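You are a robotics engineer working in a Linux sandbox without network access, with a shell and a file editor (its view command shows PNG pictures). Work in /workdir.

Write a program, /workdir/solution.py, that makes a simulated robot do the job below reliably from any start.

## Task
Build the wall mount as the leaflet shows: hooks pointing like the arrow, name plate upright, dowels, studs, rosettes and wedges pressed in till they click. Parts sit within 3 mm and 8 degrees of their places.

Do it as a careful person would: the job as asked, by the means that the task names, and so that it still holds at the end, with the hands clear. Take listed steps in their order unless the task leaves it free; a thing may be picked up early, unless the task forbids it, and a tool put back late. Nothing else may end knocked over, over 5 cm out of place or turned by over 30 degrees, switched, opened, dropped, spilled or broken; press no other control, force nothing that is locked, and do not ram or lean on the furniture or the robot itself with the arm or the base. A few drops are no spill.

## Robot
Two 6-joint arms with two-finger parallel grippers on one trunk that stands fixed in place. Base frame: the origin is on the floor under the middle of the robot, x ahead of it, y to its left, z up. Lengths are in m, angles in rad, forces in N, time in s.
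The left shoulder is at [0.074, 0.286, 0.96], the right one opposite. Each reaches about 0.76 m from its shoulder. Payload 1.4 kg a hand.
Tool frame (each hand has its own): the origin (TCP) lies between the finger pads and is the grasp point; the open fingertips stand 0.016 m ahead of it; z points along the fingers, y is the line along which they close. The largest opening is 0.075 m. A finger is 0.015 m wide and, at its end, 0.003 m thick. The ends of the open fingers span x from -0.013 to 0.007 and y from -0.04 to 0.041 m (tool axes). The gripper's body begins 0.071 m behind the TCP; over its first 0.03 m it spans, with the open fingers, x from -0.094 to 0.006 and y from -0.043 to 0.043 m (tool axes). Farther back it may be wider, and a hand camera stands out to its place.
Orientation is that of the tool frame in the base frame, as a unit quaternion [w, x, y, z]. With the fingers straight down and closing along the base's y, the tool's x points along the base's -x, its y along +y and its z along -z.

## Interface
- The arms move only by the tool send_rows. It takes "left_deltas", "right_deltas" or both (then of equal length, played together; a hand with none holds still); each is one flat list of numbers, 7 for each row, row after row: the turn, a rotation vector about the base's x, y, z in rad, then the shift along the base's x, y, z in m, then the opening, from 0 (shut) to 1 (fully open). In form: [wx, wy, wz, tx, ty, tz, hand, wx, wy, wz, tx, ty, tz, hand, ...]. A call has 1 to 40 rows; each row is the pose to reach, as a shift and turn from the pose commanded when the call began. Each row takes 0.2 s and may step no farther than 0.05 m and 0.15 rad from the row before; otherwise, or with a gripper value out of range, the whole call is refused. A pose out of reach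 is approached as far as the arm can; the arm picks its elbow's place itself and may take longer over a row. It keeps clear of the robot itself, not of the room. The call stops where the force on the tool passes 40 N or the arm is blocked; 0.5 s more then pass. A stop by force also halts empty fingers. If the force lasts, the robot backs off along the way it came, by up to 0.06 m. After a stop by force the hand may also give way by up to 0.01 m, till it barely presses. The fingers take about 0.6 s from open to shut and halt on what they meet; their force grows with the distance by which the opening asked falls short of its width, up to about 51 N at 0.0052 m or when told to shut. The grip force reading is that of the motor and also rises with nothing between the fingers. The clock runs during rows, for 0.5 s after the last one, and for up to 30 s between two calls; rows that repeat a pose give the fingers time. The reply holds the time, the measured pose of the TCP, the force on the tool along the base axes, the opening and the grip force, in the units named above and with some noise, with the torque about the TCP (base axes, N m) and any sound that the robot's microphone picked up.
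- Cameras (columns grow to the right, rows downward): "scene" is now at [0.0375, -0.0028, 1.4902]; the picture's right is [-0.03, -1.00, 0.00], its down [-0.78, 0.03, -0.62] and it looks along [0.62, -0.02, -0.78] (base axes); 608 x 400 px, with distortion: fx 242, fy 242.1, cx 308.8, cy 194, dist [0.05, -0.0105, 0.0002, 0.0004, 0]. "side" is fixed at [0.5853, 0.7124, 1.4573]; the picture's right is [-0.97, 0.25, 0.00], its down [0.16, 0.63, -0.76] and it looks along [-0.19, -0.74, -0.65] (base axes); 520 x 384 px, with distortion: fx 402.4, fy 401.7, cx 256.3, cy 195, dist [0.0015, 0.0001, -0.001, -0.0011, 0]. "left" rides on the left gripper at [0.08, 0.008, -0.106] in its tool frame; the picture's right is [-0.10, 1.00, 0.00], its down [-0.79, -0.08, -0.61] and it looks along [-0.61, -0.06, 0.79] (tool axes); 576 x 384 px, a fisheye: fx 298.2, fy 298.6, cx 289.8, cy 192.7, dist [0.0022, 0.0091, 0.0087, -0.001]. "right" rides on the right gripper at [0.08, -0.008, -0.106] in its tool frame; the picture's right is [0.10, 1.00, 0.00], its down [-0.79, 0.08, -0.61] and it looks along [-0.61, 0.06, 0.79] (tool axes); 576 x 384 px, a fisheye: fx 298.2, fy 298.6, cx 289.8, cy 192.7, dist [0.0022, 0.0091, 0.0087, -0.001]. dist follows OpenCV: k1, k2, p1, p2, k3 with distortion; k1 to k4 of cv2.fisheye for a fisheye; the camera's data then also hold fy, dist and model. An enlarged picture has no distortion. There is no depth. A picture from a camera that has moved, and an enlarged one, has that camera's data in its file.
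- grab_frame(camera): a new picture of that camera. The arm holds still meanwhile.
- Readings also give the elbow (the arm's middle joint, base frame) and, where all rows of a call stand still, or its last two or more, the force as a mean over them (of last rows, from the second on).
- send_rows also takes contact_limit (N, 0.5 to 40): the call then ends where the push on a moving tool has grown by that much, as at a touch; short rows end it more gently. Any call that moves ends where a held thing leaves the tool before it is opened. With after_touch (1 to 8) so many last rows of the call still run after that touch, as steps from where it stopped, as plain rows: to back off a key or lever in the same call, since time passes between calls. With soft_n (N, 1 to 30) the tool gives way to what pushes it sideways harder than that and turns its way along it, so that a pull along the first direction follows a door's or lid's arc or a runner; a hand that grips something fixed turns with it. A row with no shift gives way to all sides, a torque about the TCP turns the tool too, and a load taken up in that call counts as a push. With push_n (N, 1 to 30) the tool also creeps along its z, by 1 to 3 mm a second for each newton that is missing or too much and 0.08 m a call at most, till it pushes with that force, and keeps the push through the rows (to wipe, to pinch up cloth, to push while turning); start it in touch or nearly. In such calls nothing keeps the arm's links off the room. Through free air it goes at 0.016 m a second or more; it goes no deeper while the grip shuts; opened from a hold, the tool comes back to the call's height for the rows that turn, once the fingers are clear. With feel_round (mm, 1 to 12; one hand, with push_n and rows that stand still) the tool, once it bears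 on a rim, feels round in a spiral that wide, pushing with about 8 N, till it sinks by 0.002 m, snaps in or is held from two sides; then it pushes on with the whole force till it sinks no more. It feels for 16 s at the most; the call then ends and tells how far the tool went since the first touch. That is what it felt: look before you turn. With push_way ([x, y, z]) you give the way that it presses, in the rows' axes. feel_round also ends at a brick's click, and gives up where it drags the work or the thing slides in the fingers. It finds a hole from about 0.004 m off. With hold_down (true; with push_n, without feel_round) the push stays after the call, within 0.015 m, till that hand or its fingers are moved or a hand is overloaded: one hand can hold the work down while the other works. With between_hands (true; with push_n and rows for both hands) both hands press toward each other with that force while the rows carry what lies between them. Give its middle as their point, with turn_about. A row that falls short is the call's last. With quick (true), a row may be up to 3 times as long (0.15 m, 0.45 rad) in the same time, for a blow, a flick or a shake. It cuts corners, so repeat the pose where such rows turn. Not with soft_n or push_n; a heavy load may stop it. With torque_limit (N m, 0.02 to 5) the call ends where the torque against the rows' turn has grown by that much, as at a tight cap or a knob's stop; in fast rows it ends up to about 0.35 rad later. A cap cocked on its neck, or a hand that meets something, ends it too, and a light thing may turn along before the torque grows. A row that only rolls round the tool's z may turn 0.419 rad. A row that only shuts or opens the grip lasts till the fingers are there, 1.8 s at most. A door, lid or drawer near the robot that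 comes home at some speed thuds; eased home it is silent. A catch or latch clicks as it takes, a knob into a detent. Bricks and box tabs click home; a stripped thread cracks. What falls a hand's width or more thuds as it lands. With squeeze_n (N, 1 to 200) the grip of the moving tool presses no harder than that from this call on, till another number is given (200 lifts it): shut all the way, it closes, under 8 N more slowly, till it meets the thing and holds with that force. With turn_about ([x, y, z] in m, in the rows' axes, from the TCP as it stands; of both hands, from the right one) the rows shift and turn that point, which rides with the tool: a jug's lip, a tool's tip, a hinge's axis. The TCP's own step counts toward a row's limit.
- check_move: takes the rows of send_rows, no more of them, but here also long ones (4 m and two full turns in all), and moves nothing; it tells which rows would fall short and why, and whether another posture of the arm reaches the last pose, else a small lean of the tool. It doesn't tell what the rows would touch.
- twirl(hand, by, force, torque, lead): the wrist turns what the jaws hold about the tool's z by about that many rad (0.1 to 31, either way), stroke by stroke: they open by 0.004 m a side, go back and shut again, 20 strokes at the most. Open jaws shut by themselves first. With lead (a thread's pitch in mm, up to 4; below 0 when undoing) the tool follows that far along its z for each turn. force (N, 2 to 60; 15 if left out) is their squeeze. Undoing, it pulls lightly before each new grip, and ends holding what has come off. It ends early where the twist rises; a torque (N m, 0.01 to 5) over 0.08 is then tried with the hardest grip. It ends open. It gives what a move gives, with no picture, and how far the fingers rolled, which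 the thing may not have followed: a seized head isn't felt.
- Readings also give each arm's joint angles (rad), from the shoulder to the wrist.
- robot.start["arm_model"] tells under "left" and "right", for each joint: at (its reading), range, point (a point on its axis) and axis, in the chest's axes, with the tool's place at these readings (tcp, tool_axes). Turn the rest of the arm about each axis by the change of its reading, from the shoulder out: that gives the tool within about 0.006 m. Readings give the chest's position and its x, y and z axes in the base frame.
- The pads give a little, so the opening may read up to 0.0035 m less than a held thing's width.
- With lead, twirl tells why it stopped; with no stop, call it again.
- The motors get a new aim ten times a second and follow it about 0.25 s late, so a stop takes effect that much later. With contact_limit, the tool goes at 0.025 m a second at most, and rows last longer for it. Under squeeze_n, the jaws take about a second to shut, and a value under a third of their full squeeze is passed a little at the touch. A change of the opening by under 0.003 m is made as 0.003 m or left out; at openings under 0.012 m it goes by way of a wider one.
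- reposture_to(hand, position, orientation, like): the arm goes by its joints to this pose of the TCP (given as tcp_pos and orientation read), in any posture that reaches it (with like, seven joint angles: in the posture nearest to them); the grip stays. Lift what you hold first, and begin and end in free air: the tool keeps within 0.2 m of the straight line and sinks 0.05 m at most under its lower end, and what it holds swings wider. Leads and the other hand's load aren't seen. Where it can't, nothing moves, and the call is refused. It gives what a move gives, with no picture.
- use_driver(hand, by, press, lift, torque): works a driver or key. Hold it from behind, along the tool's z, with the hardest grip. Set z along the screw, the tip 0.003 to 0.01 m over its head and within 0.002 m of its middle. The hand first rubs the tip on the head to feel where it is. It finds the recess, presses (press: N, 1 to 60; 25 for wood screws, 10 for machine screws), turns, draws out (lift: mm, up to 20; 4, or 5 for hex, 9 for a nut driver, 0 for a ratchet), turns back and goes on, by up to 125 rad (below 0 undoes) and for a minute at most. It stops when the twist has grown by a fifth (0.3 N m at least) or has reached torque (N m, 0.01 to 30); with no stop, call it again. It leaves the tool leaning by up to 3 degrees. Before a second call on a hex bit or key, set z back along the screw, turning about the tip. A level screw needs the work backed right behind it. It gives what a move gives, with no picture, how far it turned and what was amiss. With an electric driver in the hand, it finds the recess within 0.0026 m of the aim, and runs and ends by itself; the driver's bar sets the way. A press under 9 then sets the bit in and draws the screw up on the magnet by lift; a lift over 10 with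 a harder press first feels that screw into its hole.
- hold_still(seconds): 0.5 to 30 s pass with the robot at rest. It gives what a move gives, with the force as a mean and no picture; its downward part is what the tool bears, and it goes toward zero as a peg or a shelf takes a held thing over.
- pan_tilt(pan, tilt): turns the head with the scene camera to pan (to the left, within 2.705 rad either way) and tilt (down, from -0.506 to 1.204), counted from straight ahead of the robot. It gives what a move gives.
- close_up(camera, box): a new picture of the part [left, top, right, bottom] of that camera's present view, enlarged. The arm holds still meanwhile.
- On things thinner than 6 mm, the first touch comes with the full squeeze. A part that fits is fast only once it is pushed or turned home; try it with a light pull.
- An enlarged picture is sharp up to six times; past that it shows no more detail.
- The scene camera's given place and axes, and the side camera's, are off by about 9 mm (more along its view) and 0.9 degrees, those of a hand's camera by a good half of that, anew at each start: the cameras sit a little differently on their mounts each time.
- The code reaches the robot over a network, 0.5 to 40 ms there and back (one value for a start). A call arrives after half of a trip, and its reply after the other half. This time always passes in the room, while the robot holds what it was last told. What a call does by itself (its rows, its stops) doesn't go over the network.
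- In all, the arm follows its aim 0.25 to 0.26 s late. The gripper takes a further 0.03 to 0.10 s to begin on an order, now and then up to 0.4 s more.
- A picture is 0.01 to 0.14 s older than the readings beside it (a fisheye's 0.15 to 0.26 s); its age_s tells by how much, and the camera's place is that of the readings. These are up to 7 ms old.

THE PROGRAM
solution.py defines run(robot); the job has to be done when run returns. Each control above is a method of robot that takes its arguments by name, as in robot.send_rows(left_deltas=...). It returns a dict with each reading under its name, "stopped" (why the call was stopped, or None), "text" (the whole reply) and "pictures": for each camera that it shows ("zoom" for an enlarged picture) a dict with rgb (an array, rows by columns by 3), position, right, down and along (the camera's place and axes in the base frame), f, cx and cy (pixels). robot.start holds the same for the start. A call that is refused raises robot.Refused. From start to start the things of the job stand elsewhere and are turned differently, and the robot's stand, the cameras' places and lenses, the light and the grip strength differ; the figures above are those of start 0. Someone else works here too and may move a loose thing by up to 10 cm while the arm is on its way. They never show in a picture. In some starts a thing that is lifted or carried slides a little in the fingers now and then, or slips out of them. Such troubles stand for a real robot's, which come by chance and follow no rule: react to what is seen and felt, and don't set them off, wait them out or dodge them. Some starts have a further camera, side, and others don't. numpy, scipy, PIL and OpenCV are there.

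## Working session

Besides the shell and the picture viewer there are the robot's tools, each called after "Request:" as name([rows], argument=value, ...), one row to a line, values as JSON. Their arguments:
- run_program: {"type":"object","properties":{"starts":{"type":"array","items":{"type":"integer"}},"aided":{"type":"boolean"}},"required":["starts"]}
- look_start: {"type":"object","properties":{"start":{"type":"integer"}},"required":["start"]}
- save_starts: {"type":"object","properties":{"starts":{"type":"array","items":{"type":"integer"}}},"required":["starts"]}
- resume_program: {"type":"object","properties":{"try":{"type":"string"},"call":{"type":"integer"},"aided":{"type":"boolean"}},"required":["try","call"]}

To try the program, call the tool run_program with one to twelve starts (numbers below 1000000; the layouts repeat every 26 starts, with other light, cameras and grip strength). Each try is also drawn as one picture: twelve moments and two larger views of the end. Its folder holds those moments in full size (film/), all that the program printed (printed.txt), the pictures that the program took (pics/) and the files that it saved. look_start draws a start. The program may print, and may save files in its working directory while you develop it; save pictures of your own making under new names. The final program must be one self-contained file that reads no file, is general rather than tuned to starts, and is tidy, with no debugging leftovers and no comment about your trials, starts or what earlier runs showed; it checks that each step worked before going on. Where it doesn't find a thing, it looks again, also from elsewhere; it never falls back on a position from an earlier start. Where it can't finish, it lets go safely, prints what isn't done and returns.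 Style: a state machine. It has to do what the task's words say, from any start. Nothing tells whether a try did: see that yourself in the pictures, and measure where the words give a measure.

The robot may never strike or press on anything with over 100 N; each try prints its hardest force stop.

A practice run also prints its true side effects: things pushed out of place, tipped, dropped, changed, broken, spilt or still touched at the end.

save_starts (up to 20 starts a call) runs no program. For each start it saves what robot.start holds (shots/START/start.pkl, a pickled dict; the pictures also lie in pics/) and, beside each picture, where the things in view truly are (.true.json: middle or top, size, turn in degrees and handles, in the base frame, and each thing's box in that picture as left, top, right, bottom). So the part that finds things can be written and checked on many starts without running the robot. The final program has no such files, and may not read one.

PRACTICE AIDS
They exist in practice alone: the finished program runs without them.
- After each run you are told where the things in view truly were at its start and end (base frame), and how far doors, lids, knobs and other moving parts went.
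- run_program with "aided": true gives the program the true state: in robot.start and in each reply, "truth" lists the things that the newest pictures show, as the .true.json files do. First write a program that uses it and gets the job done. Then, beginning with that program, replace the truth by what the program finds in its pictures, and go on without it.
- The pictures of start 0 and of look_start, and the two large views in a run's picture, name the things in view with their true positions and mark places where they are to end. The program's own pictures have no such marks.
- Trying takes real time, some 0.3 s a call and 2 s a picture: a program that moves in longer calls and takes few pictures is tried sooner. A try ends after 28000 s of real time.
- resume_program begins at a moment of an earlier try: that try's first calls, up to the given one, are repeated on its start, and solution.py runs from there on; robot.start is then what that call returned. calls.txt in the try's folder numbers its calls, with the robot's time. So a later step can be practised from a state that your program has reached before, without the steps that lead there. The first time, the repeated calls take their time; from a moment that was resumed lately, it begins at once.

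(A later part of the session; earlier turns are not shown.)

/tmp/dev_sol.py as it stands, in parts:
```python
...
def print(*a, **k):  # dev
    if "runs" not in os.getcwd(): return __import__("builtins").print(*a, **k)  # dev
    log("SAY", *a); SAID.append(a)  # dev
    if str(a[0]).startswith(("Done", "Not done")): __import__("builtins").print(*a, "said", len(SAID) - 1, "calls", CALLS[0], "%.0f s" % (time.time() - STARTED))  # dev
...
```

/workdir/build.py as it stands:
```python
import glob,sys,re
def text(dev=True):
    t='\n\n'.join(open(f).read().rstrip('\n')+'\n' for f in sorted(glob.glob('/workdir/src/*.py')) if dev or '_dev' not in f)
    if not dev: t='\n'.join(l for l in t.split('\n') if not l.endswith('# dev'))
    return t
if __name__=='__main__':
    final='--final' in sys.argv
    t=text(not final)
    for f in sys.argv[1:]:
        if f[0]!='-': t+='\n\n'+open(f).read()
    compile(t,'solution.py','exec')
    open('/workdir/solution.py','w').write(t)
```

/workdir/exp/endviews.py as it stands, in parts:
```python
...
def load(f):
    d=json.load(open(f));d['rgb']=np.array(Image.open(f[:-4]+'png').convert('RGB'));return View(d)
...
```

```bash
cd /workdir && for s in 13 5 18; do echo "--- $s"; grep -n -A14 "^SET DOWN" runs/042_start$s/log.txt | grep -E "SET DOWN|#[0-9]+ t|found|confirm|SAY" | cut -c1-210; grep SAY runs/042_start$s/log.txt; done
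```

```text
--- 13
169:SET DOWN dowel source [-127.201  -88.168    0.005]
170-  #63 t112 left 16 {'contact_limit': 8} at [-128.8  -86.4   35.2] F [-1.2, 1.3, 1.0] gap 10.4/53 stopped in row 10 (left hand): the force on the tool changed by as much as was asked; the commanded pose now 
172-  #64 t114 left 7  at [-138.9  -76.2   54.9] F [0.5, -0.5, -0.3] gap 20.5/0
175-  #65 t120 left 29  at [-339.4  431.1  286.4] F [1.5, 1.2, 0.7] gap 20.5/0
361:SET DOWN plate source [-158.042    0.162    0.055]
362-  #142 t227 right 10 {'contact_limit': 8} at [-158.2  -11.2   20. ] F [-1.0, -2.3, 6.1] gap 30.8/54
364-  #143 t229 right 7  at [-158.9  -22.3   35.8] F [0.6, 1.7, -0.2] gap 40.7/0
367-  #144 t235 right 25  at [-338.1 -415.6  283.5] F [0.7, -0.4, 0.8] gap 40.7/0
521:SET DOWN hook source [-157.023  302.419    0.023]
522-  #207 t323 left 19 {'contact_limit': 8} at [-159.4  311.    45.2] F [1.2, 0.2, 1.0] gap 18.1/53 stopped in row 10 (left hand): the force on the tool changed by as much as was asked; the commanded pose now 
524-  #208 t326 left 9  at [-166.1  330.1   86.5] F [0.3, -0.7, -1.3] gap 28.1/0
527-  #209 t330 left 21  at [-335.5  429.8  290.7] F [0.5, -0.7, -0.9] gap 28.1/0
SAY align: forced
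SAY recover: there is no room to put the dowel down as it is held
SAY recover: there is no room to put the dowel down as it is held
SAY align: forced
SAY recover: there is no room to put the plate down as it is held
SAY recover: there is no room to put the plate down as it is held
SAY align: forced
SAY recover: there is no room to put the hook down as it is held
SAY recover: there is no room to put the hook down as it is held
SAY Not done: 3 x dowel, 2 x batten, 2 x stud, 2 x rosette, 3 x hook, 4 x wedge
--- 5
168:SET DOWN dowel source [-197.952 -377.863    0.003]
169-  #63 t116 left 15 {'contact_limit': 8} at [-200.2 -375.4   32.9] F [-1.5, 1.7, 0.0] gap 10.8/57 stopped in row 11 (left hand): the force on the tool changed by as much as was asked; the commanded pose now 
171-  #64 t118 left 7  at [-212.2 -354.4   44.6] F [1.2, -1.7, -1.3] gap 20.7/0
174-  #65 t126 left 37  at [-391.1  335.6  292.1] F [0.2, -0.9, 1.4] gap 20.7/0
403:SET DOWN plate source [-20.405  76.126  61.51 ]
404-  #159 t273 left 22 {'contact_limit': 8} at [-28.7  62.6  76.8] F [-3.8, 1.4, 1.1] gap 30.8/57 stopped in row 12 (left hand): the force on the tool changed by as much as was asked; the commanded pose now li
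406-  #160 t275 left 7  at [-37.   46.2  94.9] F [-0.2, 0.9, -0.4] gap 40.7/0
409-  #161 t281 left 28  at [-391.1  335.4  287.6] F [0.6, 0.6, 0.3] gap 40.7/0
550:SET DOWN hook source [-185.798   53.226    0.037]
551-  #218 t367 left 18 {'contact_limit': 8} at [-194.7   52.2   45.4] F [0.5, 0.2, 1.4] gap 18.0/57 stopped in row 9 (left hand): the force on the tool changed by as much as was asked; the commanded pose now l
553-  #219 t370 left 9  at [-218.3   49.    85.8] F [0.8, -0.2, -0.3] gap 27.9/0
556-  #220 t374 left 19  at [-388.9  336.7  289.2] F [0.3, 0.9, -0.4] gap 27.9/0
SAY align: forced
SAY recover: there is no room to put the dowel down as it is held
SAY recover: there is no room to put the dowel down as it is held
SAY align: forced
SAY recover: there is no room to put the plate down as it is held
SAY recover: there is no room to put the plate down as it is held
SAY align: forced
SAY recover: there is no room to put the hook down as it is held
SAY recover: there is no room to put the hook down as it is held
SAY Not done: 3 x dowel, 2 x batten, 2 x stud, 2 x rosette, 3 x hook, 4 x wedge
--- 18
166:SET DOWN dowel source [ 137.974 -244.095  -10.988]
167-  #62 t105 right 15 {'contact_limit': 8} at [ 135.1 -240.1   21.8] F [0.0, -0.4, -0.2] gap 10.6/59 stopped in row 11 (right hand): the force on the tool changed by as much as was asked; the commanded pose n
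169-  #63 t108 right 7  at [ 127.9 -226.5   39.4] F [2.1, 1.0, -1.1] gap 20.4/0
172-  #64 t113 right 24  at [-234.5 -468.7  285.1] F [-0.5, -0.7, 0.6] gap 20.4/0
295:SET DOWN plate source [-166.143  -39.458    0.019]
296-  #115 t196 left 10 {'contact_limit': 8} at [-155.1  -36.3   20. ] F [-0.6, -0.3, 1.2] gap 31.0/59 stopped in row 10 (left hand): the force on the tool changed by as much as was asked; the commanded pose no
298-  #116 t198 left 6  at [-154.3  -36.    34.4] F [-0.7, -0.4, -0.1] gap 40.8/0
301-  #117 t205 left 31  at [-239.8  378.7  286.5] F [0.5, 0.3, -0.9] gap 40.8/0
432:SET DOWN hook source [-156.17   304.077    0.061]
433-  #170 t276 left 23 {'contact_limit': 8} at [-158.   304.9   60.7] F [0.2, -1.0, 1.1] gap 18.2/59 stopped in row 9 (left hand): the force on the tool changed by as much as was asked; the commanded pose now 
435-  #171 t279 left 8  at [-157.8  305.2   94.9] F [0.3, -0.8, -0.9] gap 28.3/0
438-  #172 t284 left 20  at [-238.8  380.2  285.9] F [0.1, 0.1, -0.7] gap 28.3/0
SAY align: forced
SAY recover: there is no room to put the dowel down as it is held
SAY recover: there is no room to put the dowel down as it is held
SAY align: forced
SAY recover: there is no room to put the plate down as it is held
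SAY recover: there is no room to put the plate down as it is held
SAY align: forced
SAY recover: there is no room to put the hook down as it is held
SAY recover: there is no room to put the hook down as it is held
SAY Not done: 3 x dowel, 2 x batten, 2 x stud, 2 x rosette, 3 x hook, 4 x wedge
```

```bash
cd /workdir && python3 build.py --final && python3 exp/lint.py solution.py; awk 'length>120' solution.py | wc -l; grep -c "# dev" solution.py; diff exp/final_038.py solution.py; cp solution.py exp/final_043.py; cp -r src exp/src_043; md5sum solution.py
```

```text
once: ['align', 'approach', 'calibrate', 'carry', 'grasp', 'plan', 'prepare', 'release', 'survey']
undefined: []
unused in take_out {'free'}
attrs never read: set()
3086 lines; longest [120, 120, 120, 120, 120, 120, 120, 120] over 125: 0
["    prior holds the parameters' standard deviations; spreads are the tolerances of the rounds, as shares of", '# Tones are log(red / green), log(blue / green) and log(green) under white light: their means and spreads.', '    """The log-likelihood of each tone."""', 'DROP_HEIGHT = 6 * MM', '        goals = stops_between(kind, grips, arms, surroundings, on_board=False, drop=DROP_HEIGHT)', '    for slack, drop in itertools.product((0.0, 0.15), (None, 0.0, DROP_HEIGHT)):']
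0
0
912a913
>     slack = 0.0  # by how much the hand may lean past the usual bounds
985c986
<                            weakness=np.add.outer((0, 1.5, 1.5), grips.weakness).ravel())
---
>                            weakness=np.add.outer((0, 1.5, 1.5), grips.weakness).ravel(), slack=grips.slack)
1731,1732c1732,1733
<         level = (np.abs(up @ grips.poses[:, :3, 1].T) < 0.52) & (up @ grips.poses[:, :3, 2].T < -0.4)
<         which, self.grip = np.nonzero(level)
---
>         excess = np.maximum(np.abs(up @ grips.poses[:, :3, 1].T) - 0.52, up @ grips.poses[:, :3, 2].T + 0.4)
>         which, self.grip = np.nonzero(excess < grips.slack)
1844c1845,1848
<     """Where to let go of a part that lies in the tool frame at held: at one of the places, else on a free spot."""
---
>     """Where to let go of a part that lies in the tool frame at held: at one of the places, else on a free spot.
> 
>     If there is no other way, the hand may lean farther than it would for a new grip.
>     """
1846,1848c1850,1852
<     grips = SimpleNamespace(poses=inverse(held)[None], widths=np.array([transfer.width]),
<                             retreats=np.array([transfer.retreat]))
<     for drop in (None, 0.0, DROP_HEIGHT):
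---
>     for slack, drop in itertools.product((0.0, 0.15), (None, 0.0, DROP_HEIGHT)):
>         grips = SimpleNamespace(poses=inverse(held)[None], widths=np.array([transfer.width]),
>                                 retreats=np.array([transfer.retreat]), slack=slack)
2705a2710,2715
>     def carry_to(self, tool):
>         """Lifts the held part, and takes the hand to this pose."""
>         arm, skin = self.arm, self.part.kind.shape.skin
>         self.rig.travel(arm, tool, self.bench.relief(self.part), load=apply(self.held, skin[::len(skin) // 300 + 1]),
>                         leaving=[arm.raised(arm.tool, arm.tool[2, 3] + 0.022)])
> 
2887,2888c2897
<         self.rig.travel(arm, tools[best], relief, load=apply(self.held, skin[::len(skin) // 300 + 1]),
<                         leaving=[arm.raised(arm.tool, arm.tool[2, 3] + 0.022)])
---
>         self.carry_to(tools[best])
3038c3047
<         """Finds a safe way to be rid of what the hand holds, and goes back to looking."""
---
>         """Is rid of what the hand holds, on a free spot or else where it was taken from, and goes back to looking."""
3056a3066,3067
>         if self.tries["recover"] == 3:
>             self.carry_to(shifted(self.transfer.source.tool, EZ * 0.02))
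668d827919e23ddd1529055b209cc6b8  solution.py
```

Request:
run_program(starts=[1053,1040,1042,1044,1046,1048,1050,1052])

```text
start 1053: the program ran to its end; ended at 1420 s after 902 calls; force stops 0; side effects: none; picture: runs/043_start1053/film.png
truly, at the start (base frame, m): walnut batten middle [0.518, 0.243, 0.758], turned -90.0 degrees; pine hook middle [0.473, 0.454, 0.76], turned 179.0 degrees; pine hook middle [0.354, 0.4, 0.786], turned 148.0 degrees; walnut batten middle [0.518, -0.247, 0.758], turned -90.0 degrees; pine hook middle [0.571, 0.466, 0.749], turned -165.0 degrees; pine hook middle [0.383, 0.292, 0.786], turned -166.0 degrees; name plate middle [0.38, -0.002, 0.755], turned -90.0 degrees; maple dowel middle [0.411, -0.09, 0.768], turned 98.0 degrees; maple dowel middle [0.377, -0.199, 0.768], turned 109.0 degrees; maple dowel middle [0.468, -0.432, 0.757], turned 128.0 degrees; maple dowel middle [0.679, -0.233, 0.757], turned -50.0 degrees; red wedge middle [0.393, -0.38, 0.769], turned -90.0 degrees; red wedge middle [0.463, -0.38, 0.769], turned -90.0 degrees; red wedge middle [0.533, -0.38, 0.769], turned -90.0 degrees; red wedge middle [0.603, -0.38, 0.769], turned -90.0 degrees; brass stud middle [0.35, 0.247, 0.766], turned -61.0 degrees
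truly, at the end (base frame, m): walnut batten middle [0.538, 0.073, 0.777], turned -90.0 degrees; pine hook middle [0.509, 0.072, 0.805], turned -90.0 degrees; pine hook middle [0.591, -0.077, 0.805], turned -90.0 degrees; walnut batten middle [0.538, -0.078, 0.777], turned -90.0 degrees; pine hook middle [0.509, -0.078, 0.805], turned -90.0 degrees; pine hook middle [0.591, 0.073, 0.805], turned -90.0 degrees; name plate middle [0.539, -0.002, 0.774], turned -90.0 degrees; maple dowel middle [0.617, 0.073, 0.774], turned 113.0 degrees; maple dowel middle [0.459, -0.078, 0.774], turned 78.0 degrees; maple dowel middle [0.617, -0.077, 0.774], turned 128.0 degrees; maple dowel middle [0.459, 0.072, 0.774], turned -57.0 degrees; red wedge middle [0.485, 0.072, 0.788], turned -90.0 degrees; red wedge middle [0.485, -0.078, 0.788], turned -90.0 degrees; red wedge middle [0.567, 0.073, 0.788], turned 90.0 degrees; red wedge middle [0.567, -0.077, 0.788], turned -90.0 degrees; brass stud middle [0.538, 0.028, 0.775], turned -135.0 degrees
grasp: the fingers met something beside the hook
grasp: the fingers stay 4 mm short of their place on the hook
Done.

start 1040: the program ran to its end; ended at 1281 s after 810 calls; force stops 0; side effects: none; picture: runs/043_start1040/film.png
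truly, at the start (base frame, m): walnut batten middle [0.518, 0.193, 0.758], turned -90.0 degrees; pine hook middle [0.358, 0.364, 0.786], turned -55.0 degrees; pine hook middle [0.497, 0.325, 0.786], turned -58.0 degrees; walnut batten middle [0.518, -0.297, 0.758], turned -90.0 degrees; pine hook middle [0.364, 0.168, 0.786], turned -72.0 degrees; pine hook middle [0.59, 0.335, 0.786], turned 18.0 degrees; name plate middle [0.374, -0.039, 0.755], turned 25.0 degrees; maple dowel middle [0.45, -0.339, 0.768], turned -96.0 degrees; maple dowel middle [0.344, -0.1, 0.768], turned -69.0 degrees; maple dowel middle [0.666, -0.447, 0.757], turned -142.0 degrees; maple dowel middle [0.592, -0.398, 0.768], turned -117.0 degrees; red wedge middle [0.393, -0.43, 0.769], turned -90.0 degrees; red wedge middle [0.463, -0.43, 0.769], turned -90.0 degrees; red wedge middle [0.533, -0.43, 0.769], turned -90.0 degrees; red wedge middle [0.603, -0.43, 0.769], turned -90.0 degrees; brass stud middle [0.552, 0.329, 0.766], turned -36.0 degrees
truly, at the end (base frame, m): walnut batten middle [0.538, 0.022, 0.777], turned -90.0 degrees; pine hook middle [0.591, 0.022, 0.805], turned -90.0 degrees; pine hook middle [0.509, 0.022, 0.805], turned -90.0 degrees; walnut batten middle [0.538, -0.127, 0.777], turned -90.0 degrees; pine hook middle [0.591, -0.127, 0.805], turned -90.0 degrees; pine hook middle [0.509, -0.127, 0.805], turned -90.0 degrees; name plate middle [0.538, -0.052, 0.774], turned -89.0 degrees; maple dowel middle [0.459, -0.127, 0.774], turned 174.0 degrees; maple dowel middle [0.617, 0.023, 0.774], turned -39.0 degrees; maple dowel middle [0.617, -0.127, 0.774], turned -174.0 degrees; maple dowel middle [0.459, 0.023, 0.774], turned 78.0 degrees; red wedge middle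 [0.485, 0.023, 0.788], turned -90.0 degrees; red wedge middle [0.485, -0.127, 0.788], turned -90.0 degrees; red wedge middle [0.567, 0.023, 0.788], turned -90.0 degrees; red wedge middle [0.567, -0.127, 0.788], turned -90.0 degrees; brass stud middle [0.538, -0.021, 0.775], turned -81.0 degrees
The batten is not where it was taken to be.
Done.

start 1042: the program ran to its end; ended at 1226 s after 783 calls; force stops 0; side effects: none; picture: runs/043_start1042/film.png
truly, at the start (base frame, m): walnut batten middle [0.518, 0.293, 0.758], turned -90.0 degrees; pine hook middle [0.347, 0.14, 0.786], turned -9.0 degrees; pine hook middle [0.346, 0.398, 0.786], turned 159.0 degrees; walnut batten middle [0.518, -0.197, 0.758], turned -90.0 degrees; pine hook middle [0.533, 0.512, 0.749], turned 164.0 degrees; pine hook middle [0.622, 0.449, 0.786], turned 107.0 degrees; name plate middle [0.34, 0.307, 0.755], turned -76.0 degrees; maple dowel middle [0.367, -0.312, 0.768], turned 35.0 degrees; maple dowel middle [0.536, -0.241, 0.768], turned -66.0 degrees; maple dowel middle [0.319, -0.365, 0.746], turned 91.0 degrees; maple dowel middle [0.679, -0.205, 0.757], turned -10.0 degrees; red wedge middle [0.393, -0.33, 0.769], turned -90.0 degrees; red wedge middle [0.463, -0.33, 0.769], turned -90.0 degrees; red wedge middle [0.533, -0.33, 0.769], turned -90.0 degrees; red wedge middle [0.603, -0.33, 0.769], turned -90.0 degrees; brass stud middle [0.475, 0.374, 0.766], turned 107.0 degrees
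truly, at the end (base frame, m): walnut batten middle [0.538, 0.122, 0.777], turned -90.0 degrees; pine hook middle [0.591, -0.027, 0.805], turned -90.0 degrees; pine hook middle [0.591, 0.123, 0.805], turned -90.0 degrees; walnut batten middle [0.538, -0.028, 0.777], turned -90.0 degrees; pine hook middle [0.509, -0.028, 0.805], turned -90.0 degrees; pine hook middle [0.509, 0.122, 0.805], turned -90.0 degrees; name plate middle [0.539, 0.048, 0.774], turned -90.0 degrees; maple dowel middle [0.617, 0.123, 0.774], turned 97.0 degrees; maple dowel middle [0.459, -0.027, 0.774], turned 129.0 degrees; maple dowel middle [0.459, 0.123, 0.774], turned -63.0 degrees; maple dowel middle [0.617, -0.027, 0.774], turned -3.0 degrees; red wedge middle [0.485, -0.027, 0.788], turned -90.0 degrees; red wedge middle [0.485, 0.123, 0.788], turned -90.0 degrees; red wedge middle [0.567, 0.123, 0.788], turned 92.0 degrees; red wedge middle [0.567, -0.027, 0.788], turned -90.0 degrees; brass stud middle [0.538, 0.017, 0.775], turned -74.0 degrees
Done.

start 1044: the program ran to its end; ended at 1194 s after 763 calls; force stops 0; side effects: none; picture: runs/043_start1044/film.png
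truly, at the start (base frame, m): walnut batten middle [0.649, 0.432, 0.758], turned -177.0 degrees; pine hook middle [0.44, 0.319, 0.786], turned 76.0 degrees; pine hook middle [0.56, 0.287, 0.786], turned 10.0 degrees; walnut batten middle [0.518, -0.197, 0.758], turned -90.0 degrees; pine hook middle [0.385, 0.469, 0.786], turned 2.0 degrees; pine hook middle [0.364, 0.277, 0.786], turned -99.0 degrees; name plate middle [0.353, 0.057, 0.755], turned 147.0 degrees; maple dowel middle [0.343, -0.363, 0.768], turned -149.0 degrees; maple dowel middle [0.357, -0.223, 0.768], turned 137.0 degrees; maple dowel middle [0.649, -0.379, 0.757], turned 54.0 degrees; maple dowel middle [0.625, -0.294, 0.768], turned -59.0 degrees; red wedge middle [0.393, -0.33, 0.769], turned -90.0 degrees; red wedge middle [0.463, -0.33, 0.769], turned -90.0 degrees; red wedge middle [0.533, -0.33, 0.769], turned -90.0 degrees; red wedge middle [0.603, -0.33, 0.769], turned -90.0 degrees; brass stud middle [0.362, 0.339, 0.766], turned -176.0 degrees
truly, at the end (base frame, m): walnut batten middle [0.537, 0.123, 0.777], turned 90.0 degrees; pine hook middle [0.509, 0.123, 0.805], turned -90.0 degrees; pine hook middle [0.51, -0.028, 0.805], turned -90.0 degrees; walnut batten middle [0.539, -0.028, 0.777], turned -90.0 degrees; pine hook middle [0.592, -0.028, 0.805], turned -90.0 degrees; pine hook middle [0.591, 0.122, 0.805], turned -90.0 degrees; name plate middle [0.538, 0.048, 0.774], turned -90.0 degrees; maple dowel middle [0.459, -0.027, 0.774], turned 151.0 degrees; maple dowel middle [0.617, 0.123, 0.774], turned 150.0 degrees; maple dowel middle [0.459, 0.123, 0.774], turned 99.0 degrees; maple dowel middle [0.617, -0.027, 0.774], turned 2.0 degrees; red wedge middle [0.485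, -0.027, 0.788], turned -90.0 degrees; red wedge middle [0.485, 0.123, 0.788], turned -90.0 degrees; red wedge middle [0.567, 0.123, 0.788], turned 90.0 degrees; red wedge middle [0.567, -0.027, 0.788], turned -90.0 degrees; brass stud middle [0.538, 0.079, 0.775], turned 18.0 degrees
Done.

start 1046: the program ran to its end; ended at 1133 s after 725 calls; force stops 0; side effects: none; picture: runs/043_start1046/film.png
truly, at the start (base frame, m): walnut batten middle [0.418, 0.293, 0.758], turned -90.0 degrees; pine hook middle [0.49, 0.46, 0.786], turned 84.0 degrees; pine hook middle [0.517, 0.414, 0.786], turned -48.0 degrees; walnut batten middle [0.418, -0.197, 0.758], turned -90.0 degrees; pine hook middle [0.363, 0.436, 0.786], turned -145.0 degrees; pine hook middle [0.397, 0.357, 0.786], turned 152.0 degrees; name plate middle [0.261, 0.082, 0.755], turned -2.0 degrees; maple dowel middle [0.323, -0.382, 0.757], turned -29.0 degrees; maple dowel middle [0.568, -0.325, 0.757], turned -156.0 degrees; maple dowel middle [0.378, -0.291, 0.768], turned 22.0 degrees; maple dowel middle [0.588, -0.134, 0.746], turned 95.0 degrees; red wedge middle [0.293, -0.33, 0.769], turned -90.0 degrees; red wedge middle [0.363, -0.33, 0.769], turned -90.0 degrees; red wedge middle [0.433, -0.33, 0.769], turned -90.0 degrees; red wedge middle [0.503, -0.33, 0.769], turned -90.0 degrees; brass stud middle [0.231, -0.049, 0.755], turned 66.0 degrees
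truly, at the end (base frame, m): walnut batten middle [0.437, 0.122, 0.777], turned -90.0 degrees; pine hook middle [0.409, -0.028, 0.805], turned -90.0 degrees; pine hook middle [0.408, 0.122, 0.805], turned -90.0 degrees; walnut batten middle [0.437, -0.028, 0.777], turned -90.0 degrees; pine hook middle [0.49, -0.028, 0.805], turned -89.0 degrees; pine hook middle [0.49, 0.123, 0.805], turned -90.0 degrees; name plate middle [0.438, 0.047, 0.774], turned -90.0 degrees; maple dowel middle [0.359, -0.027, 0.774], turned -75.0 degrees; maple dowel middle [0.517, -0.027, 0.774], turned -126.0 degrees; maple dowel middle [0.516, 0.123, 0.774], turned 7.0 degrees; maple dowel middle [0.358, 0.123, 0.774], turned 43.0 degrees; red wedge middle [0.466, -0.027, 0.788], turned -89.0 degrees; red wedge middle [0.384, 0.123, 0.788], turned -90.0 degrees; red wedge middle [0.384, -0.027, 0.788], turned -90.0 degrees; red wedge middle [0.466, 0.123, 0.788], turned -90.0 degrees; brass stud middle [0.438, 0.017, 0.775], turned -173.0 degrees
Done.

start 1048: the program ran to its end; ended at 1570 s after 1036 calls; force stops 0; side effects: none; picture: runs/043_start1048/film.png
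truly, at the start (base frame, m): walnut batten middle [0.568, 0.343, 0.758], turned -90.0 degrees; pine hook middle [0.66, 0.486, 0.786], turned 25.0 degrees; pine hook middle [0.443, 0.311, 0.786], turned 3.0 degrees; walnut batten middle [0.568, -0.147, 0.758], turned -90.0 degrees; pine hook middle [0.547, 0.457, 0.786], turned 1.0 degrees; pine hook middle [0.399, 0.479, 0.786], turned -94.0 degrees; name plate middle [0.421, 0.13, 0.755], turned -176.0 degrees; maple dowel middle [0.457, -0.239, 0.768], turned 160.0 degrees; maple dowel middle [0.434, -0.315, 0.768], turned -129.0 degrees; maple dowel middle [0.683, -0.301, 0.768], turned 71.0 degrees; maple dowel middle [0.692, -0.147, 0.768], turned 174.0 degrees; red wedge middle [0.443, -0.28, 0.769], turned -90.0 degrees; red wedge middle [0.513, -0.28, 0.769], turned -90.0 degrees; red wedge middle [0.583, -0.28, 0.769], turned -90.0 degrees; red wedge middle [0.653, -0.28, 0.769], turned -90.0 degrees; brass stud middle [0.402, -0.012, 0.766], turned -6.0 degrees
truly, at the end (base frame, m): walnut batten middle [0.589, 0.174, 0.777], turned -91.0 degrees; pine hook middle [0.56, 0.175, 0.805], turned -91.0 degrees; pine hook middle [0.642, 0.174, 0.805], turned -91.0 degrees; walnut batten middle [0.588, 0.023, 0.777], turned -90.0 degrees; pine hook middle [0.559, 0.023, 0.805], turned -90.0 degrees; pine hook middle [0.641, 0.023, 0.805], turned -90.0 degrees; name plate middle [0.588, 0.099, 0.774], turned -90.0 degrees; maple dowel middle [0.667, 0.023, 0.774], turned -170.0 degrees; maple dowel middle [0.668, 0.173, 0.774], turned -108.0 degrees; maple dowel middle [0.51, 0.175, 0.774], turned 103.0 degrees; maple dowel middle [0.509, 0.024, 0.774], turned 158.0 degrees; red wedge middle [0.535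, 0.024, 0.788], turned -90.0 degrees; red wedge middle [0.536, 0.174, 0.788], turned -92.0 degrees; red wedge middle [0.618, 0.174, 0.788], turned -91.0 degrees; red wedge middle [0.617, 0.024, 0.788], turned -90.0 degrees; brass stud middle [0.589, 0.13, 0.775], turned 160.0 degrees
carry: the right hand did not get through: stopped in row 7 (right hand): the held thing left the tool; the commanded pose is now the measured one
The dowel has left the fingers.
align: the hand or the hook met something on the way down
carry: the left hand did not get through: it fell short
carry: the left hand did not get through: it fell short
recover: the left hand did not get through: stopped in row 19 (left hand): the held thing left the tool; the commanded pose is now the measured one
The hook has left the fingers.
Done.

start 1050: the program ran to its end; ended at 1388 s after 873 calls; force stops 0; side effects: none; picture: runs/043_start1050/film.png
truly, at the start (base frame, m): walnut batten middle [0.628, 0.461, 0.758], turned 175.0 degrees; pine hook middle [0.563, 0.286, 0.786], turned -123.0 degrees; pine hook middle [0.513, 0.401, 0.786], turned 121.0 degrees; walnut batten middle [0.518, -0.197, 0.758], turned -90.0 degrees; pine hook middle [0.418, 0.525, 0.749], turned 170.0 degrees; pine hook middle [0.358, 0.256, 0.786], turned -108.0 degrees; name plate middle [0.362, 0.057, 0.755], turned -78.0 degrees; maple dowel middle [0.628, -0.381, 0.757], turned -76.0 degrees; maple dowel middle [0.369, -0.317, 0.768], turned 104.0 degrees; maple dowel middle [0.436, -0.298, 0.768], turned -152.0 degrees; maple dowel middle [0.603, -0.295, 0.768], turned 107.0 degrees; red wedge middle [0.393, -0.33, 0.769], turned -90.0 degrees; red wedge middle [0.463, -0.33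, 0.769], turned -90.0 degrees; red wedge middle [0.533, -0.33, 0.769], turned -90.0 degrees; red wedge middle [0.603, -0.33, 0.769], turned -90.0 degrees; brass stud middle [0.481, 0.28, 0.766], turned 141.0 degrees
truly, at the end (base frame, m): walnut batten middle [0.538, 0.123, 0.777], turned 90.0 degrees; pine hook middle [0.509, -0.027, 0.805], turned -90.0 degrees; pine hook middle [0.591, -0.027, 0.805], turned -90.0 degrees; walnut batten middle [0.538, -0.028, 0.777], turned -90.0 degrees; pine hook middle [0.509, 0.123, 0.805], turned -90.0 degrees; pine hook middle [0.591, 0.123, 0.805], turned -90.0 degrees; name plate middle [0.538, 0.048, 0.774], turned -90.0 degrees; maple dowel middle [0.617, -0.028, 0.774], turned -16.0 degrees; maple dowel middle [0.618, 0.122, 0.774], turned 165.0 degrees; maple dowel middle [0.459, -0.027, 0.774], turned 148.0 degrees; maple dowel middle [0.46, 0.123, 0.774], turned 106.0 degrees; red wedge middle [0.568, 0.123, 0.788], turned -90.0 degrees; red wedge middle [0.486, 0.123, 0.788], turned -90.0 degrees; red wedge middle [0.485, -0.027, 0.788], turned -90.0 degrees; red wedge middle [0.567, -0.027, 0.788], turned -90.0 degrees; brass stud middle [0.539, 0.017, 0.775], turned 82.0 degrees
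carry: the left hand did not get through: stopped in row 8 (left hand): the held thing left the tool; the commanded pose is now the measured one
The hook has left the fingers.
carry: the right hand did not get through: stopped in row 17 (right hand): the held thing left the tool; the commanded pose is now the measured one
The wedge has left the fingers.
Done.

start 1052: the program ran to its end; ended at 1234 s after 807 calls; force stops 0; side effects: none; picture: runs/043_start1052/film.png
truly, at the start (base frame, m): walnut batten middle [0.515, 0.152, 0.758], turned -82.0 degrees; pine hook middle [0.431, 0.278, 0.786], turned 5.0 degrees; pine hook middle [0.547, 0.281, 0.786], turned 126.0 degrees; walnut batten middle [0.568, -0.347, 0.758], turned -90.0 degrees; pine hook middle [0.663, 0.26, 0.786], turned 15.0 degrees; pine hook middle [0.688, 0.314, 0.786], turned -122.0 degrees; name plate middle [0.4, -0.123, 0.755], turned -98.0 degrees; maple dowel middle [0.649, -0.532, 0.757], turned -37.0 degrees; maple dowel middle [0.472, -0.193, 0.768], turned 129.0 degrees; maple dowel middle [0.392, -0.424, 0.768], turned -141.0 degrees; maple dowel middle [0.697, -0.33, 0.768], turned 179.0 degrees; red wedge middle [0.443, -0.48, 0.769], turned -90.0 degrees; red wedge middle [0.513, -0.48, 0.769], turned -90.0 degrees; red wedge middle [0.583, -0.48, 0.769], turned -90.0 degrees; red wedge middle [0.653, -0.48, 0.769], turned -90.0 degrees; brass stud middle [0.418, 0.011, 0.766], turned 132.0 degrees
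truly, at the end (base frame, m): walnut batten middle [0.588, -0.028, 0.777], turned -90.0 degrees; pine hook middle [0.641, -0.027, 0.805], turned -90.0 degrees; pine hook middle [0.642, -0.177, 0.805], turned -90.0 degrees; walnut batten middle [0.588, -0.177, 0.777], turned -90.0 degrees; pine hook middle [0.559, -0.028, 0.805], turned -90.0 degrees; pine hook middle [0.559, -0.178, 0.805], turned -90.0 degrees; name plate middle [0.588, -0.102, 0.774], turned -91.0 degrees; maple dowel middle [0.509, -0.027, 0.774], turned -22.0 degrees; maple dowel middle [0.667, -0.027, 0.774], turned 68.0 degrees; maple dowel middle [0.667, -0.177, 0.774], turned -38.0 degrees; maple dowel middle [0.509, -0.177, 0.774], turned 119.0 degrees; red wedge middle [0.535, -0.027, 0.788], turned -90.0 degrees; red wedge middle [0.535, -0.177, 0.788], turned -89.0 degrees; red wedge middle [0.617, -0.027, 0.788], turned -90.0 degrees; red wedge middle [0.617, -0.177, 0.788], turned -90.0 degrees; brass stud middle [0.588, -0.071, 0.775], turned 13.0 degrees
Done.
```

```bash
cd /workdir && ./py exp/endviews.py 043 && cp v/a.png v/e043.png; python3 - <<'EOF'
L=[l.split() for l in open('/workdir/runs/043_start1048/calls.txt')]
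# runs of consecutive send_rows
k=0
while k<len(L):
    j=k
    while j<len(L) and L[j][-1]=='send_rows': j+=1
    if j-k>=4: print(L[k][0],L[j-1][0],L[k][1],L[j-1][1],j-k)
    k=j+1
EOF
ls runs/043_start1048/pics | tail -3; cat exp/strip.py
```

```text
043_start1040 tray 0.88 stud [ 0.2 -0.2  0.6] 0.52 | stud [ 0.2 -0.2  0.5] 0.68 | rosette [ 0.1 -0.2  0.2] 0.97 | rosette [ 0.2 -0.2  0.5] 0.94
043_start1042 tray 0.86 stud [ 0.2 -0.5  0.6] 0.60 | stud [ 0.2 -0.2  0.7] 0.56 | rosette [ 0.2 -0.5  0.3] 0.96 | rosette [ 0.1 -0.4  0.6] 0.96
043_start1044 tray 0.86 stud [ 0.2 -0.2  0.4] 0.58 | stud [ 0.2 -0.3  0.5] 0.64 | rosette [ 0.1 -0.2  0.1] 0.96 | rosette [ 0.1 -0.3  0.5] 0.95
043_start1046 tray 0.85 stud [-0.  -0.1 -0.3] 0.64 | stud [-0.1  0.4 -0. ] 0.47 | rosette [-0.3 -0.1 -0.3] 0.96 | rosette [-0.2 -0.3  0.2] 0.96
043_start1048 tray 0.83 stud [0.1 0.3 0.5] 0.52 | stud [-0.1  0.7  0.3] 0.52 | rosette [0.3 0.  1. ] 0.96 | rosette [-0.2  0.2 -0.6] 0.96
043_start1050 tray 0.84 stud [ 0.3 -0.3  0.8] 0.56 | stud [0.3 0.  0.7] 0.57 | rosette [ 0.5 -0.4  0.7] 0.96 | rosette [-0.1 -0.2  0.5] 0.94
043_start1052 tray 0.87 stud [-0.2 -0.4  0.6] 0.44 | stud [0.2 0.  0.3] 0.55 | rosette [-0.  -0.1  0.1] 0.95 | rosette [ 0.1 -0.1  0.7] 0.95
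043_start1053 tray 0.85 stud [ 0.2 -0.4  0.5] 0.56 | stud [ 0.2 -0.3  0.6] 0.60 | rosette [ 0.  -0.4 -0.1] 0.97 | rosette [ 0.1 -0.4  0.8] 0.94
708 717 1061.4 1085.0 10
997_left.png
999_left.json
999_left.png
import glob,cv2,numpy as np,sys,json
run,lo,hi,S,names=sys.argv[1],int(sys.argv[2]),int(sys.argv[3]),int(sys.argv[4]),sys.argv[5].split(',')
T={int(l.split()[0]):l.split()[1] for l in open(f'/workdir/runs/{run}/calls.txt')}
ims=[]
for f in sorted(glob.glob(f'/workdir/runs/{run}/pics/*.png'),key=lambda f:int(f.split('/')[-1].split('_')[0])):
    c,n=f.split('/')[-1][:-4].split('_');c=int(c)
    if lo<=c<=hi and n in names:
        d=json.load(open(f[:-3]+'json'))
        if n=='zoom' and d['position'][2]>1.3: continue
        im=cv2.imread(f);h,w=im.shape[:2];k=S/w;im=cv2.resize(im,None,fx=k,fy=k,interpolation=cv2.INTER_AREA)[:S*2//3]
        im=(255*(im/255.)**.8).astype('u1');M=np.zeros((S*2//3,S,3),'u1');M[:im.shape[0],:im.shape[1]]=im
        cv2.putText(M,'%d%s %ss'%(c,n[0],T.get(c,'')[:-2]),(3,13),0,.45,(0,0,255),1);ims.append(M)
print(len(ims))
n=1320//S;ims+=[ims[0]*0]*(-len(ims)%n)
cv2.imwrite('/workdir/v/a.png',np.vstack([np.hstack(ims[k:k+n]) for k in range(0,len(ims),n)]))
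```

View /workdir/v/e043.png

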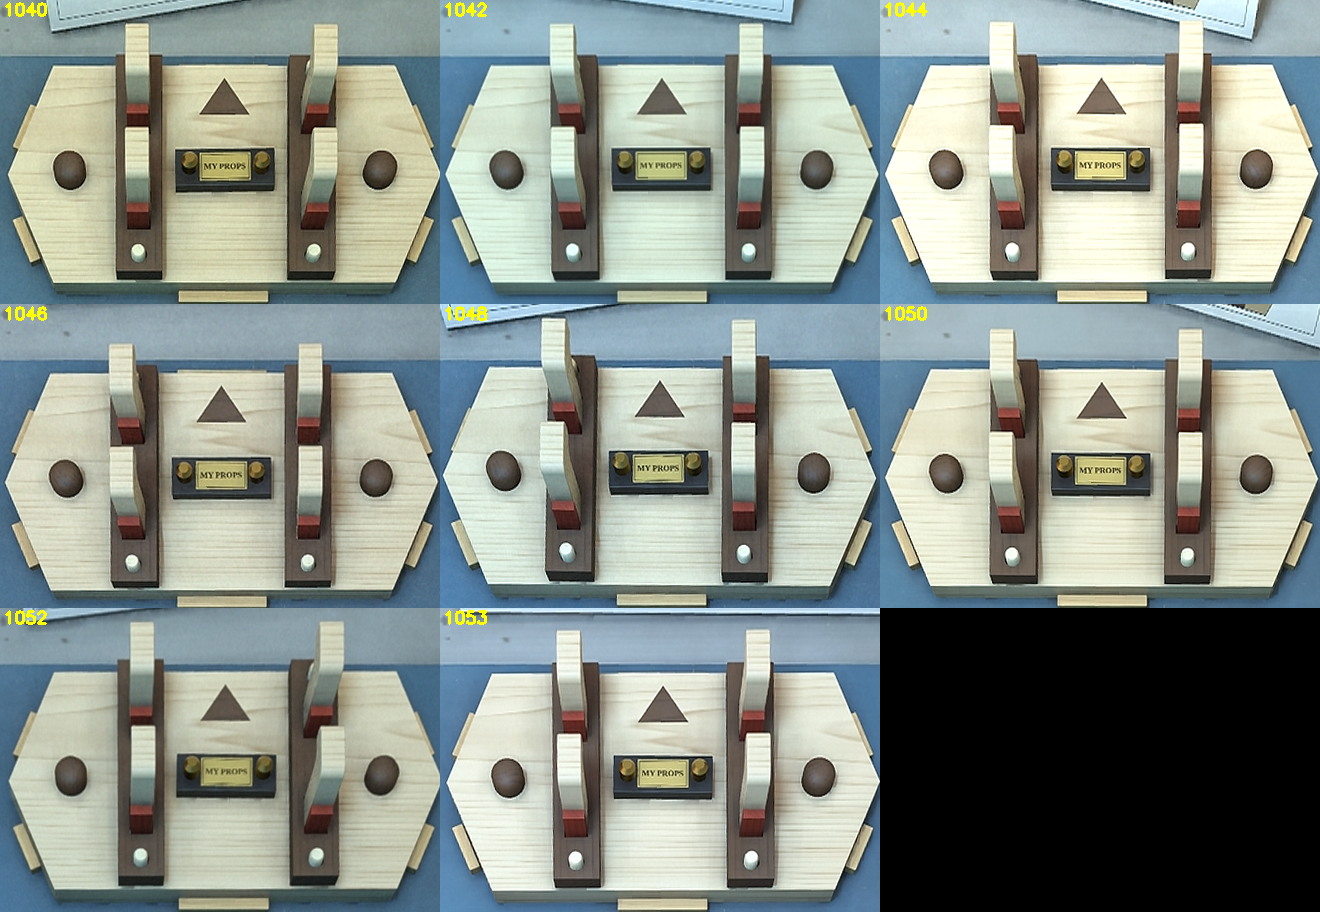

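```bash
cd /workdir && sed -n 690,730p runs/043_start1048/calls.txt | tr '\n' ';'; ./py exp/strip.py 043_start1048 660 725 330 left,right,scene && cp v/a.png v/s1.png; ls runs/043_start1048/film
```

```text
690 1031.2 s close_up;691 1031.2 s close_up;692 1031.2 s grab_frame;693 1038.3 s send_rows;694 1038.4 s grab_frame;695 1038.4 s close_up;696 1042.0 s send_rows;697 1042.0 s grab_frame;698 1042.6 s close_up;699 1047.1 s send_rows;700 1047.1 s grab_frame;701 1050.4 s send_rows;702 1050.4 s grab_frame;703 1052.2 s send_rows;704 1052.2 s close_up;705 1057.4 s send_rows;706 1057.4 s grab_frame;707 1058.0 s close_up;708 1061.4 s send_rows;709 1063.2 s send_rows;710 1064.1 s send_rows;711 1067.9 s send_rows;712 1068.8 s send_rows;713 1074.2 s send_rows;714 1075.1 s send_rows;715 1079.5 s send_rows;716 1080.4 s send_rows;717 1085.0 s send_rows;718 1085.0 s close_up;719 1085.0 s close_up;720 1085.0 s close_up;721 1085.1 s close_up;722 1085.1 s grab_frame;723 1094.2 s send_rows;724 1094.2 s grab_frame;725 1100.2 s send_rows;726 1100.2 s grab_frame;727 1100.8 s close_up;728 1106.0 s send_rows;729 1106.0 s grab_frame;730 1106.1 s close_up;21
00_0s.png
01_95s.png
02_154s.png
03_282s.png
04_472s.png
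05_624s.png
06_813s.png
07_924s.png
08_1085s.png
09_1355s.png
10_1462s.png
11_1570s.png
```

View /workdir/v/s1.png

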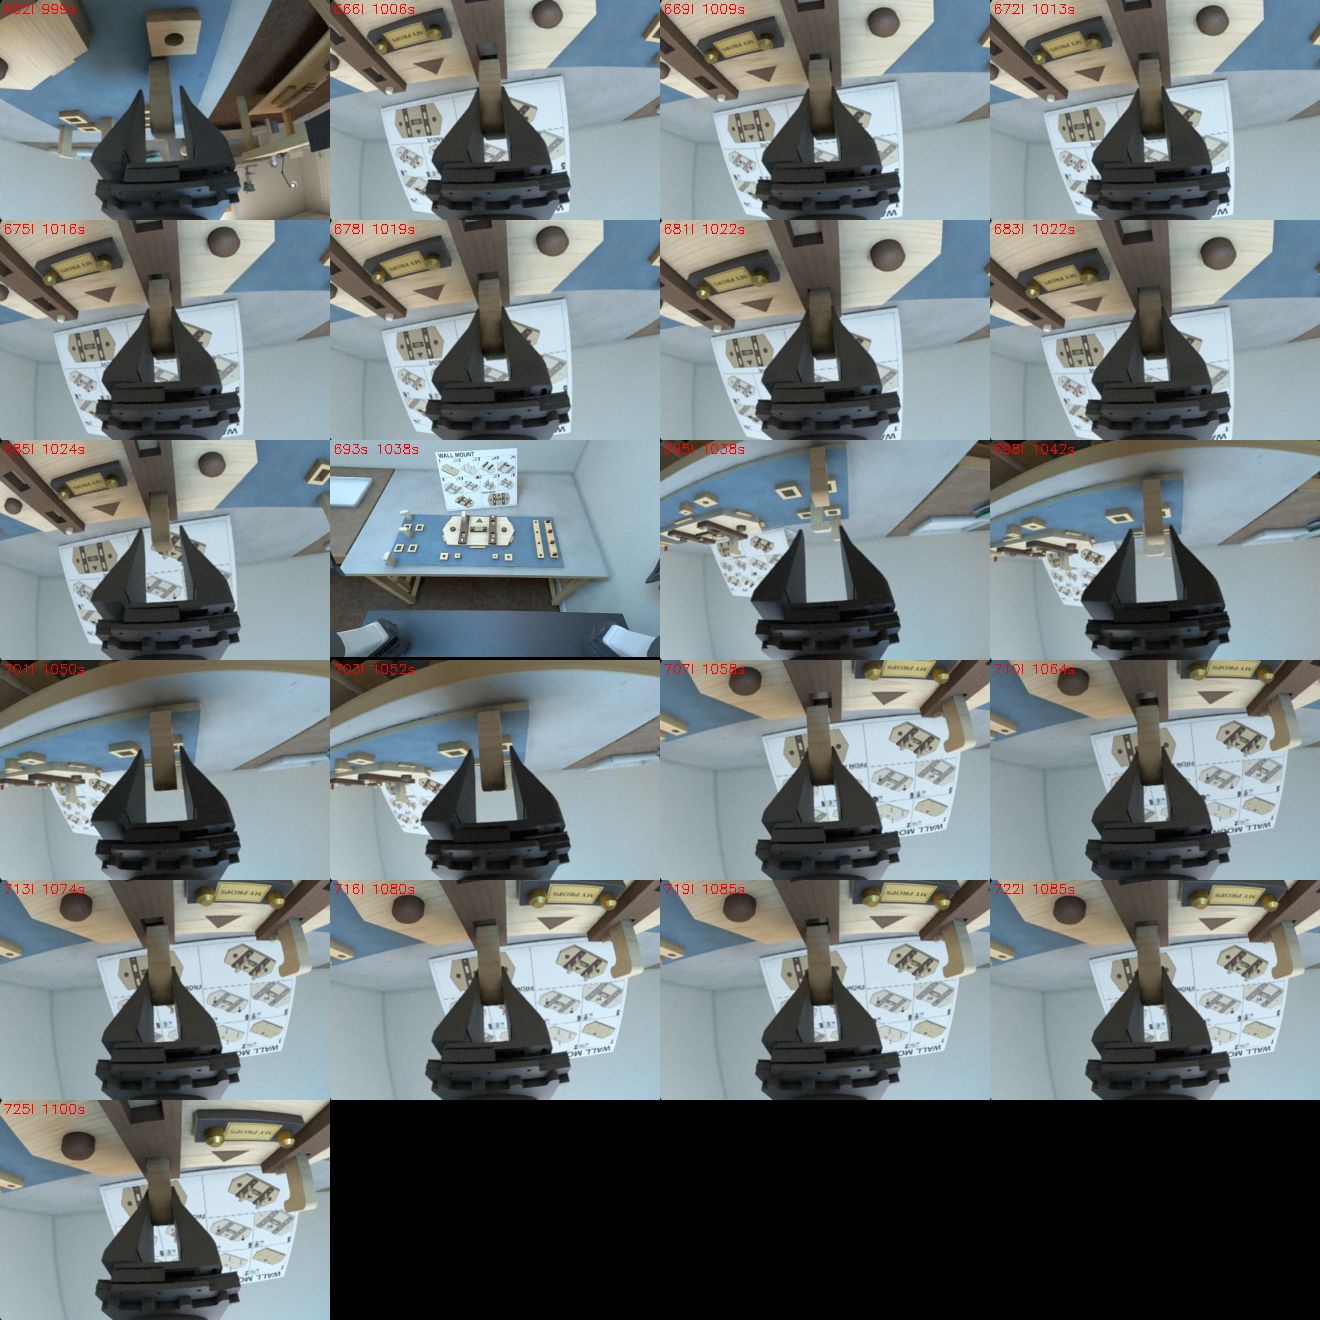

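```bash
cd /workdir && cat > exp/strip2.py <<'EOF'
import glob,cv2,numpy as np,sys,json
run,lo,hi,S=sys.argv[1],int(sys.argv[2]),int(sys.argv[3]),int(sys.argv[4])
L=[l.split() for l in open(f'/workdir/runs/{run}/calls.txt')]
P=[l for l in L if l[-1] in ('grab_frame','close_up')]
fs=sorted((f for f in glob.glob(f'/workdir/runs/{run}/pics/*.png') if '/000_' not in f),key=lambda f:int(f.split('/')[-1].split('_')[0]))
print(len(P),len(fs));ims=[]
for l,f in zip(P,fs):
    if lo<=int(l[0])<=hi and (l[-1]=='grab_frame' or json.load(open(f[:-3]+'json'))['position'][2]>1.3):
        im=cv2.imread(f);h,w=im.shape[:2];k=S/w;im=cv2.resize(im,None,fx=k,fy=k,interpolation=cv2.INTER_AREA)[:S*2//3]
        M=np.zeros((S*2//3,S,3),'u1');M[:im.shape[0],:im.shape[1]]=(255*(im/255.)**.8).astype('u1')
        cv2.putText(M,'%s %ss %s'%(l[0],l[1],f.split('/')[-1]),(3,13),0,.45,(0,0,255),1);ims.append(M)
n=1320//S;ims+=[ims[0]*0]*(-len(ims)%n)
cv2.imwrite('/workdir/v/a.png',np.vstack([np.hstack(ims[k:k+n]) for k in range(0,len(ims),n)]))
EOF
./py exp/strip2.py 043_start1048 686 732 330
```

```text
642 642
```

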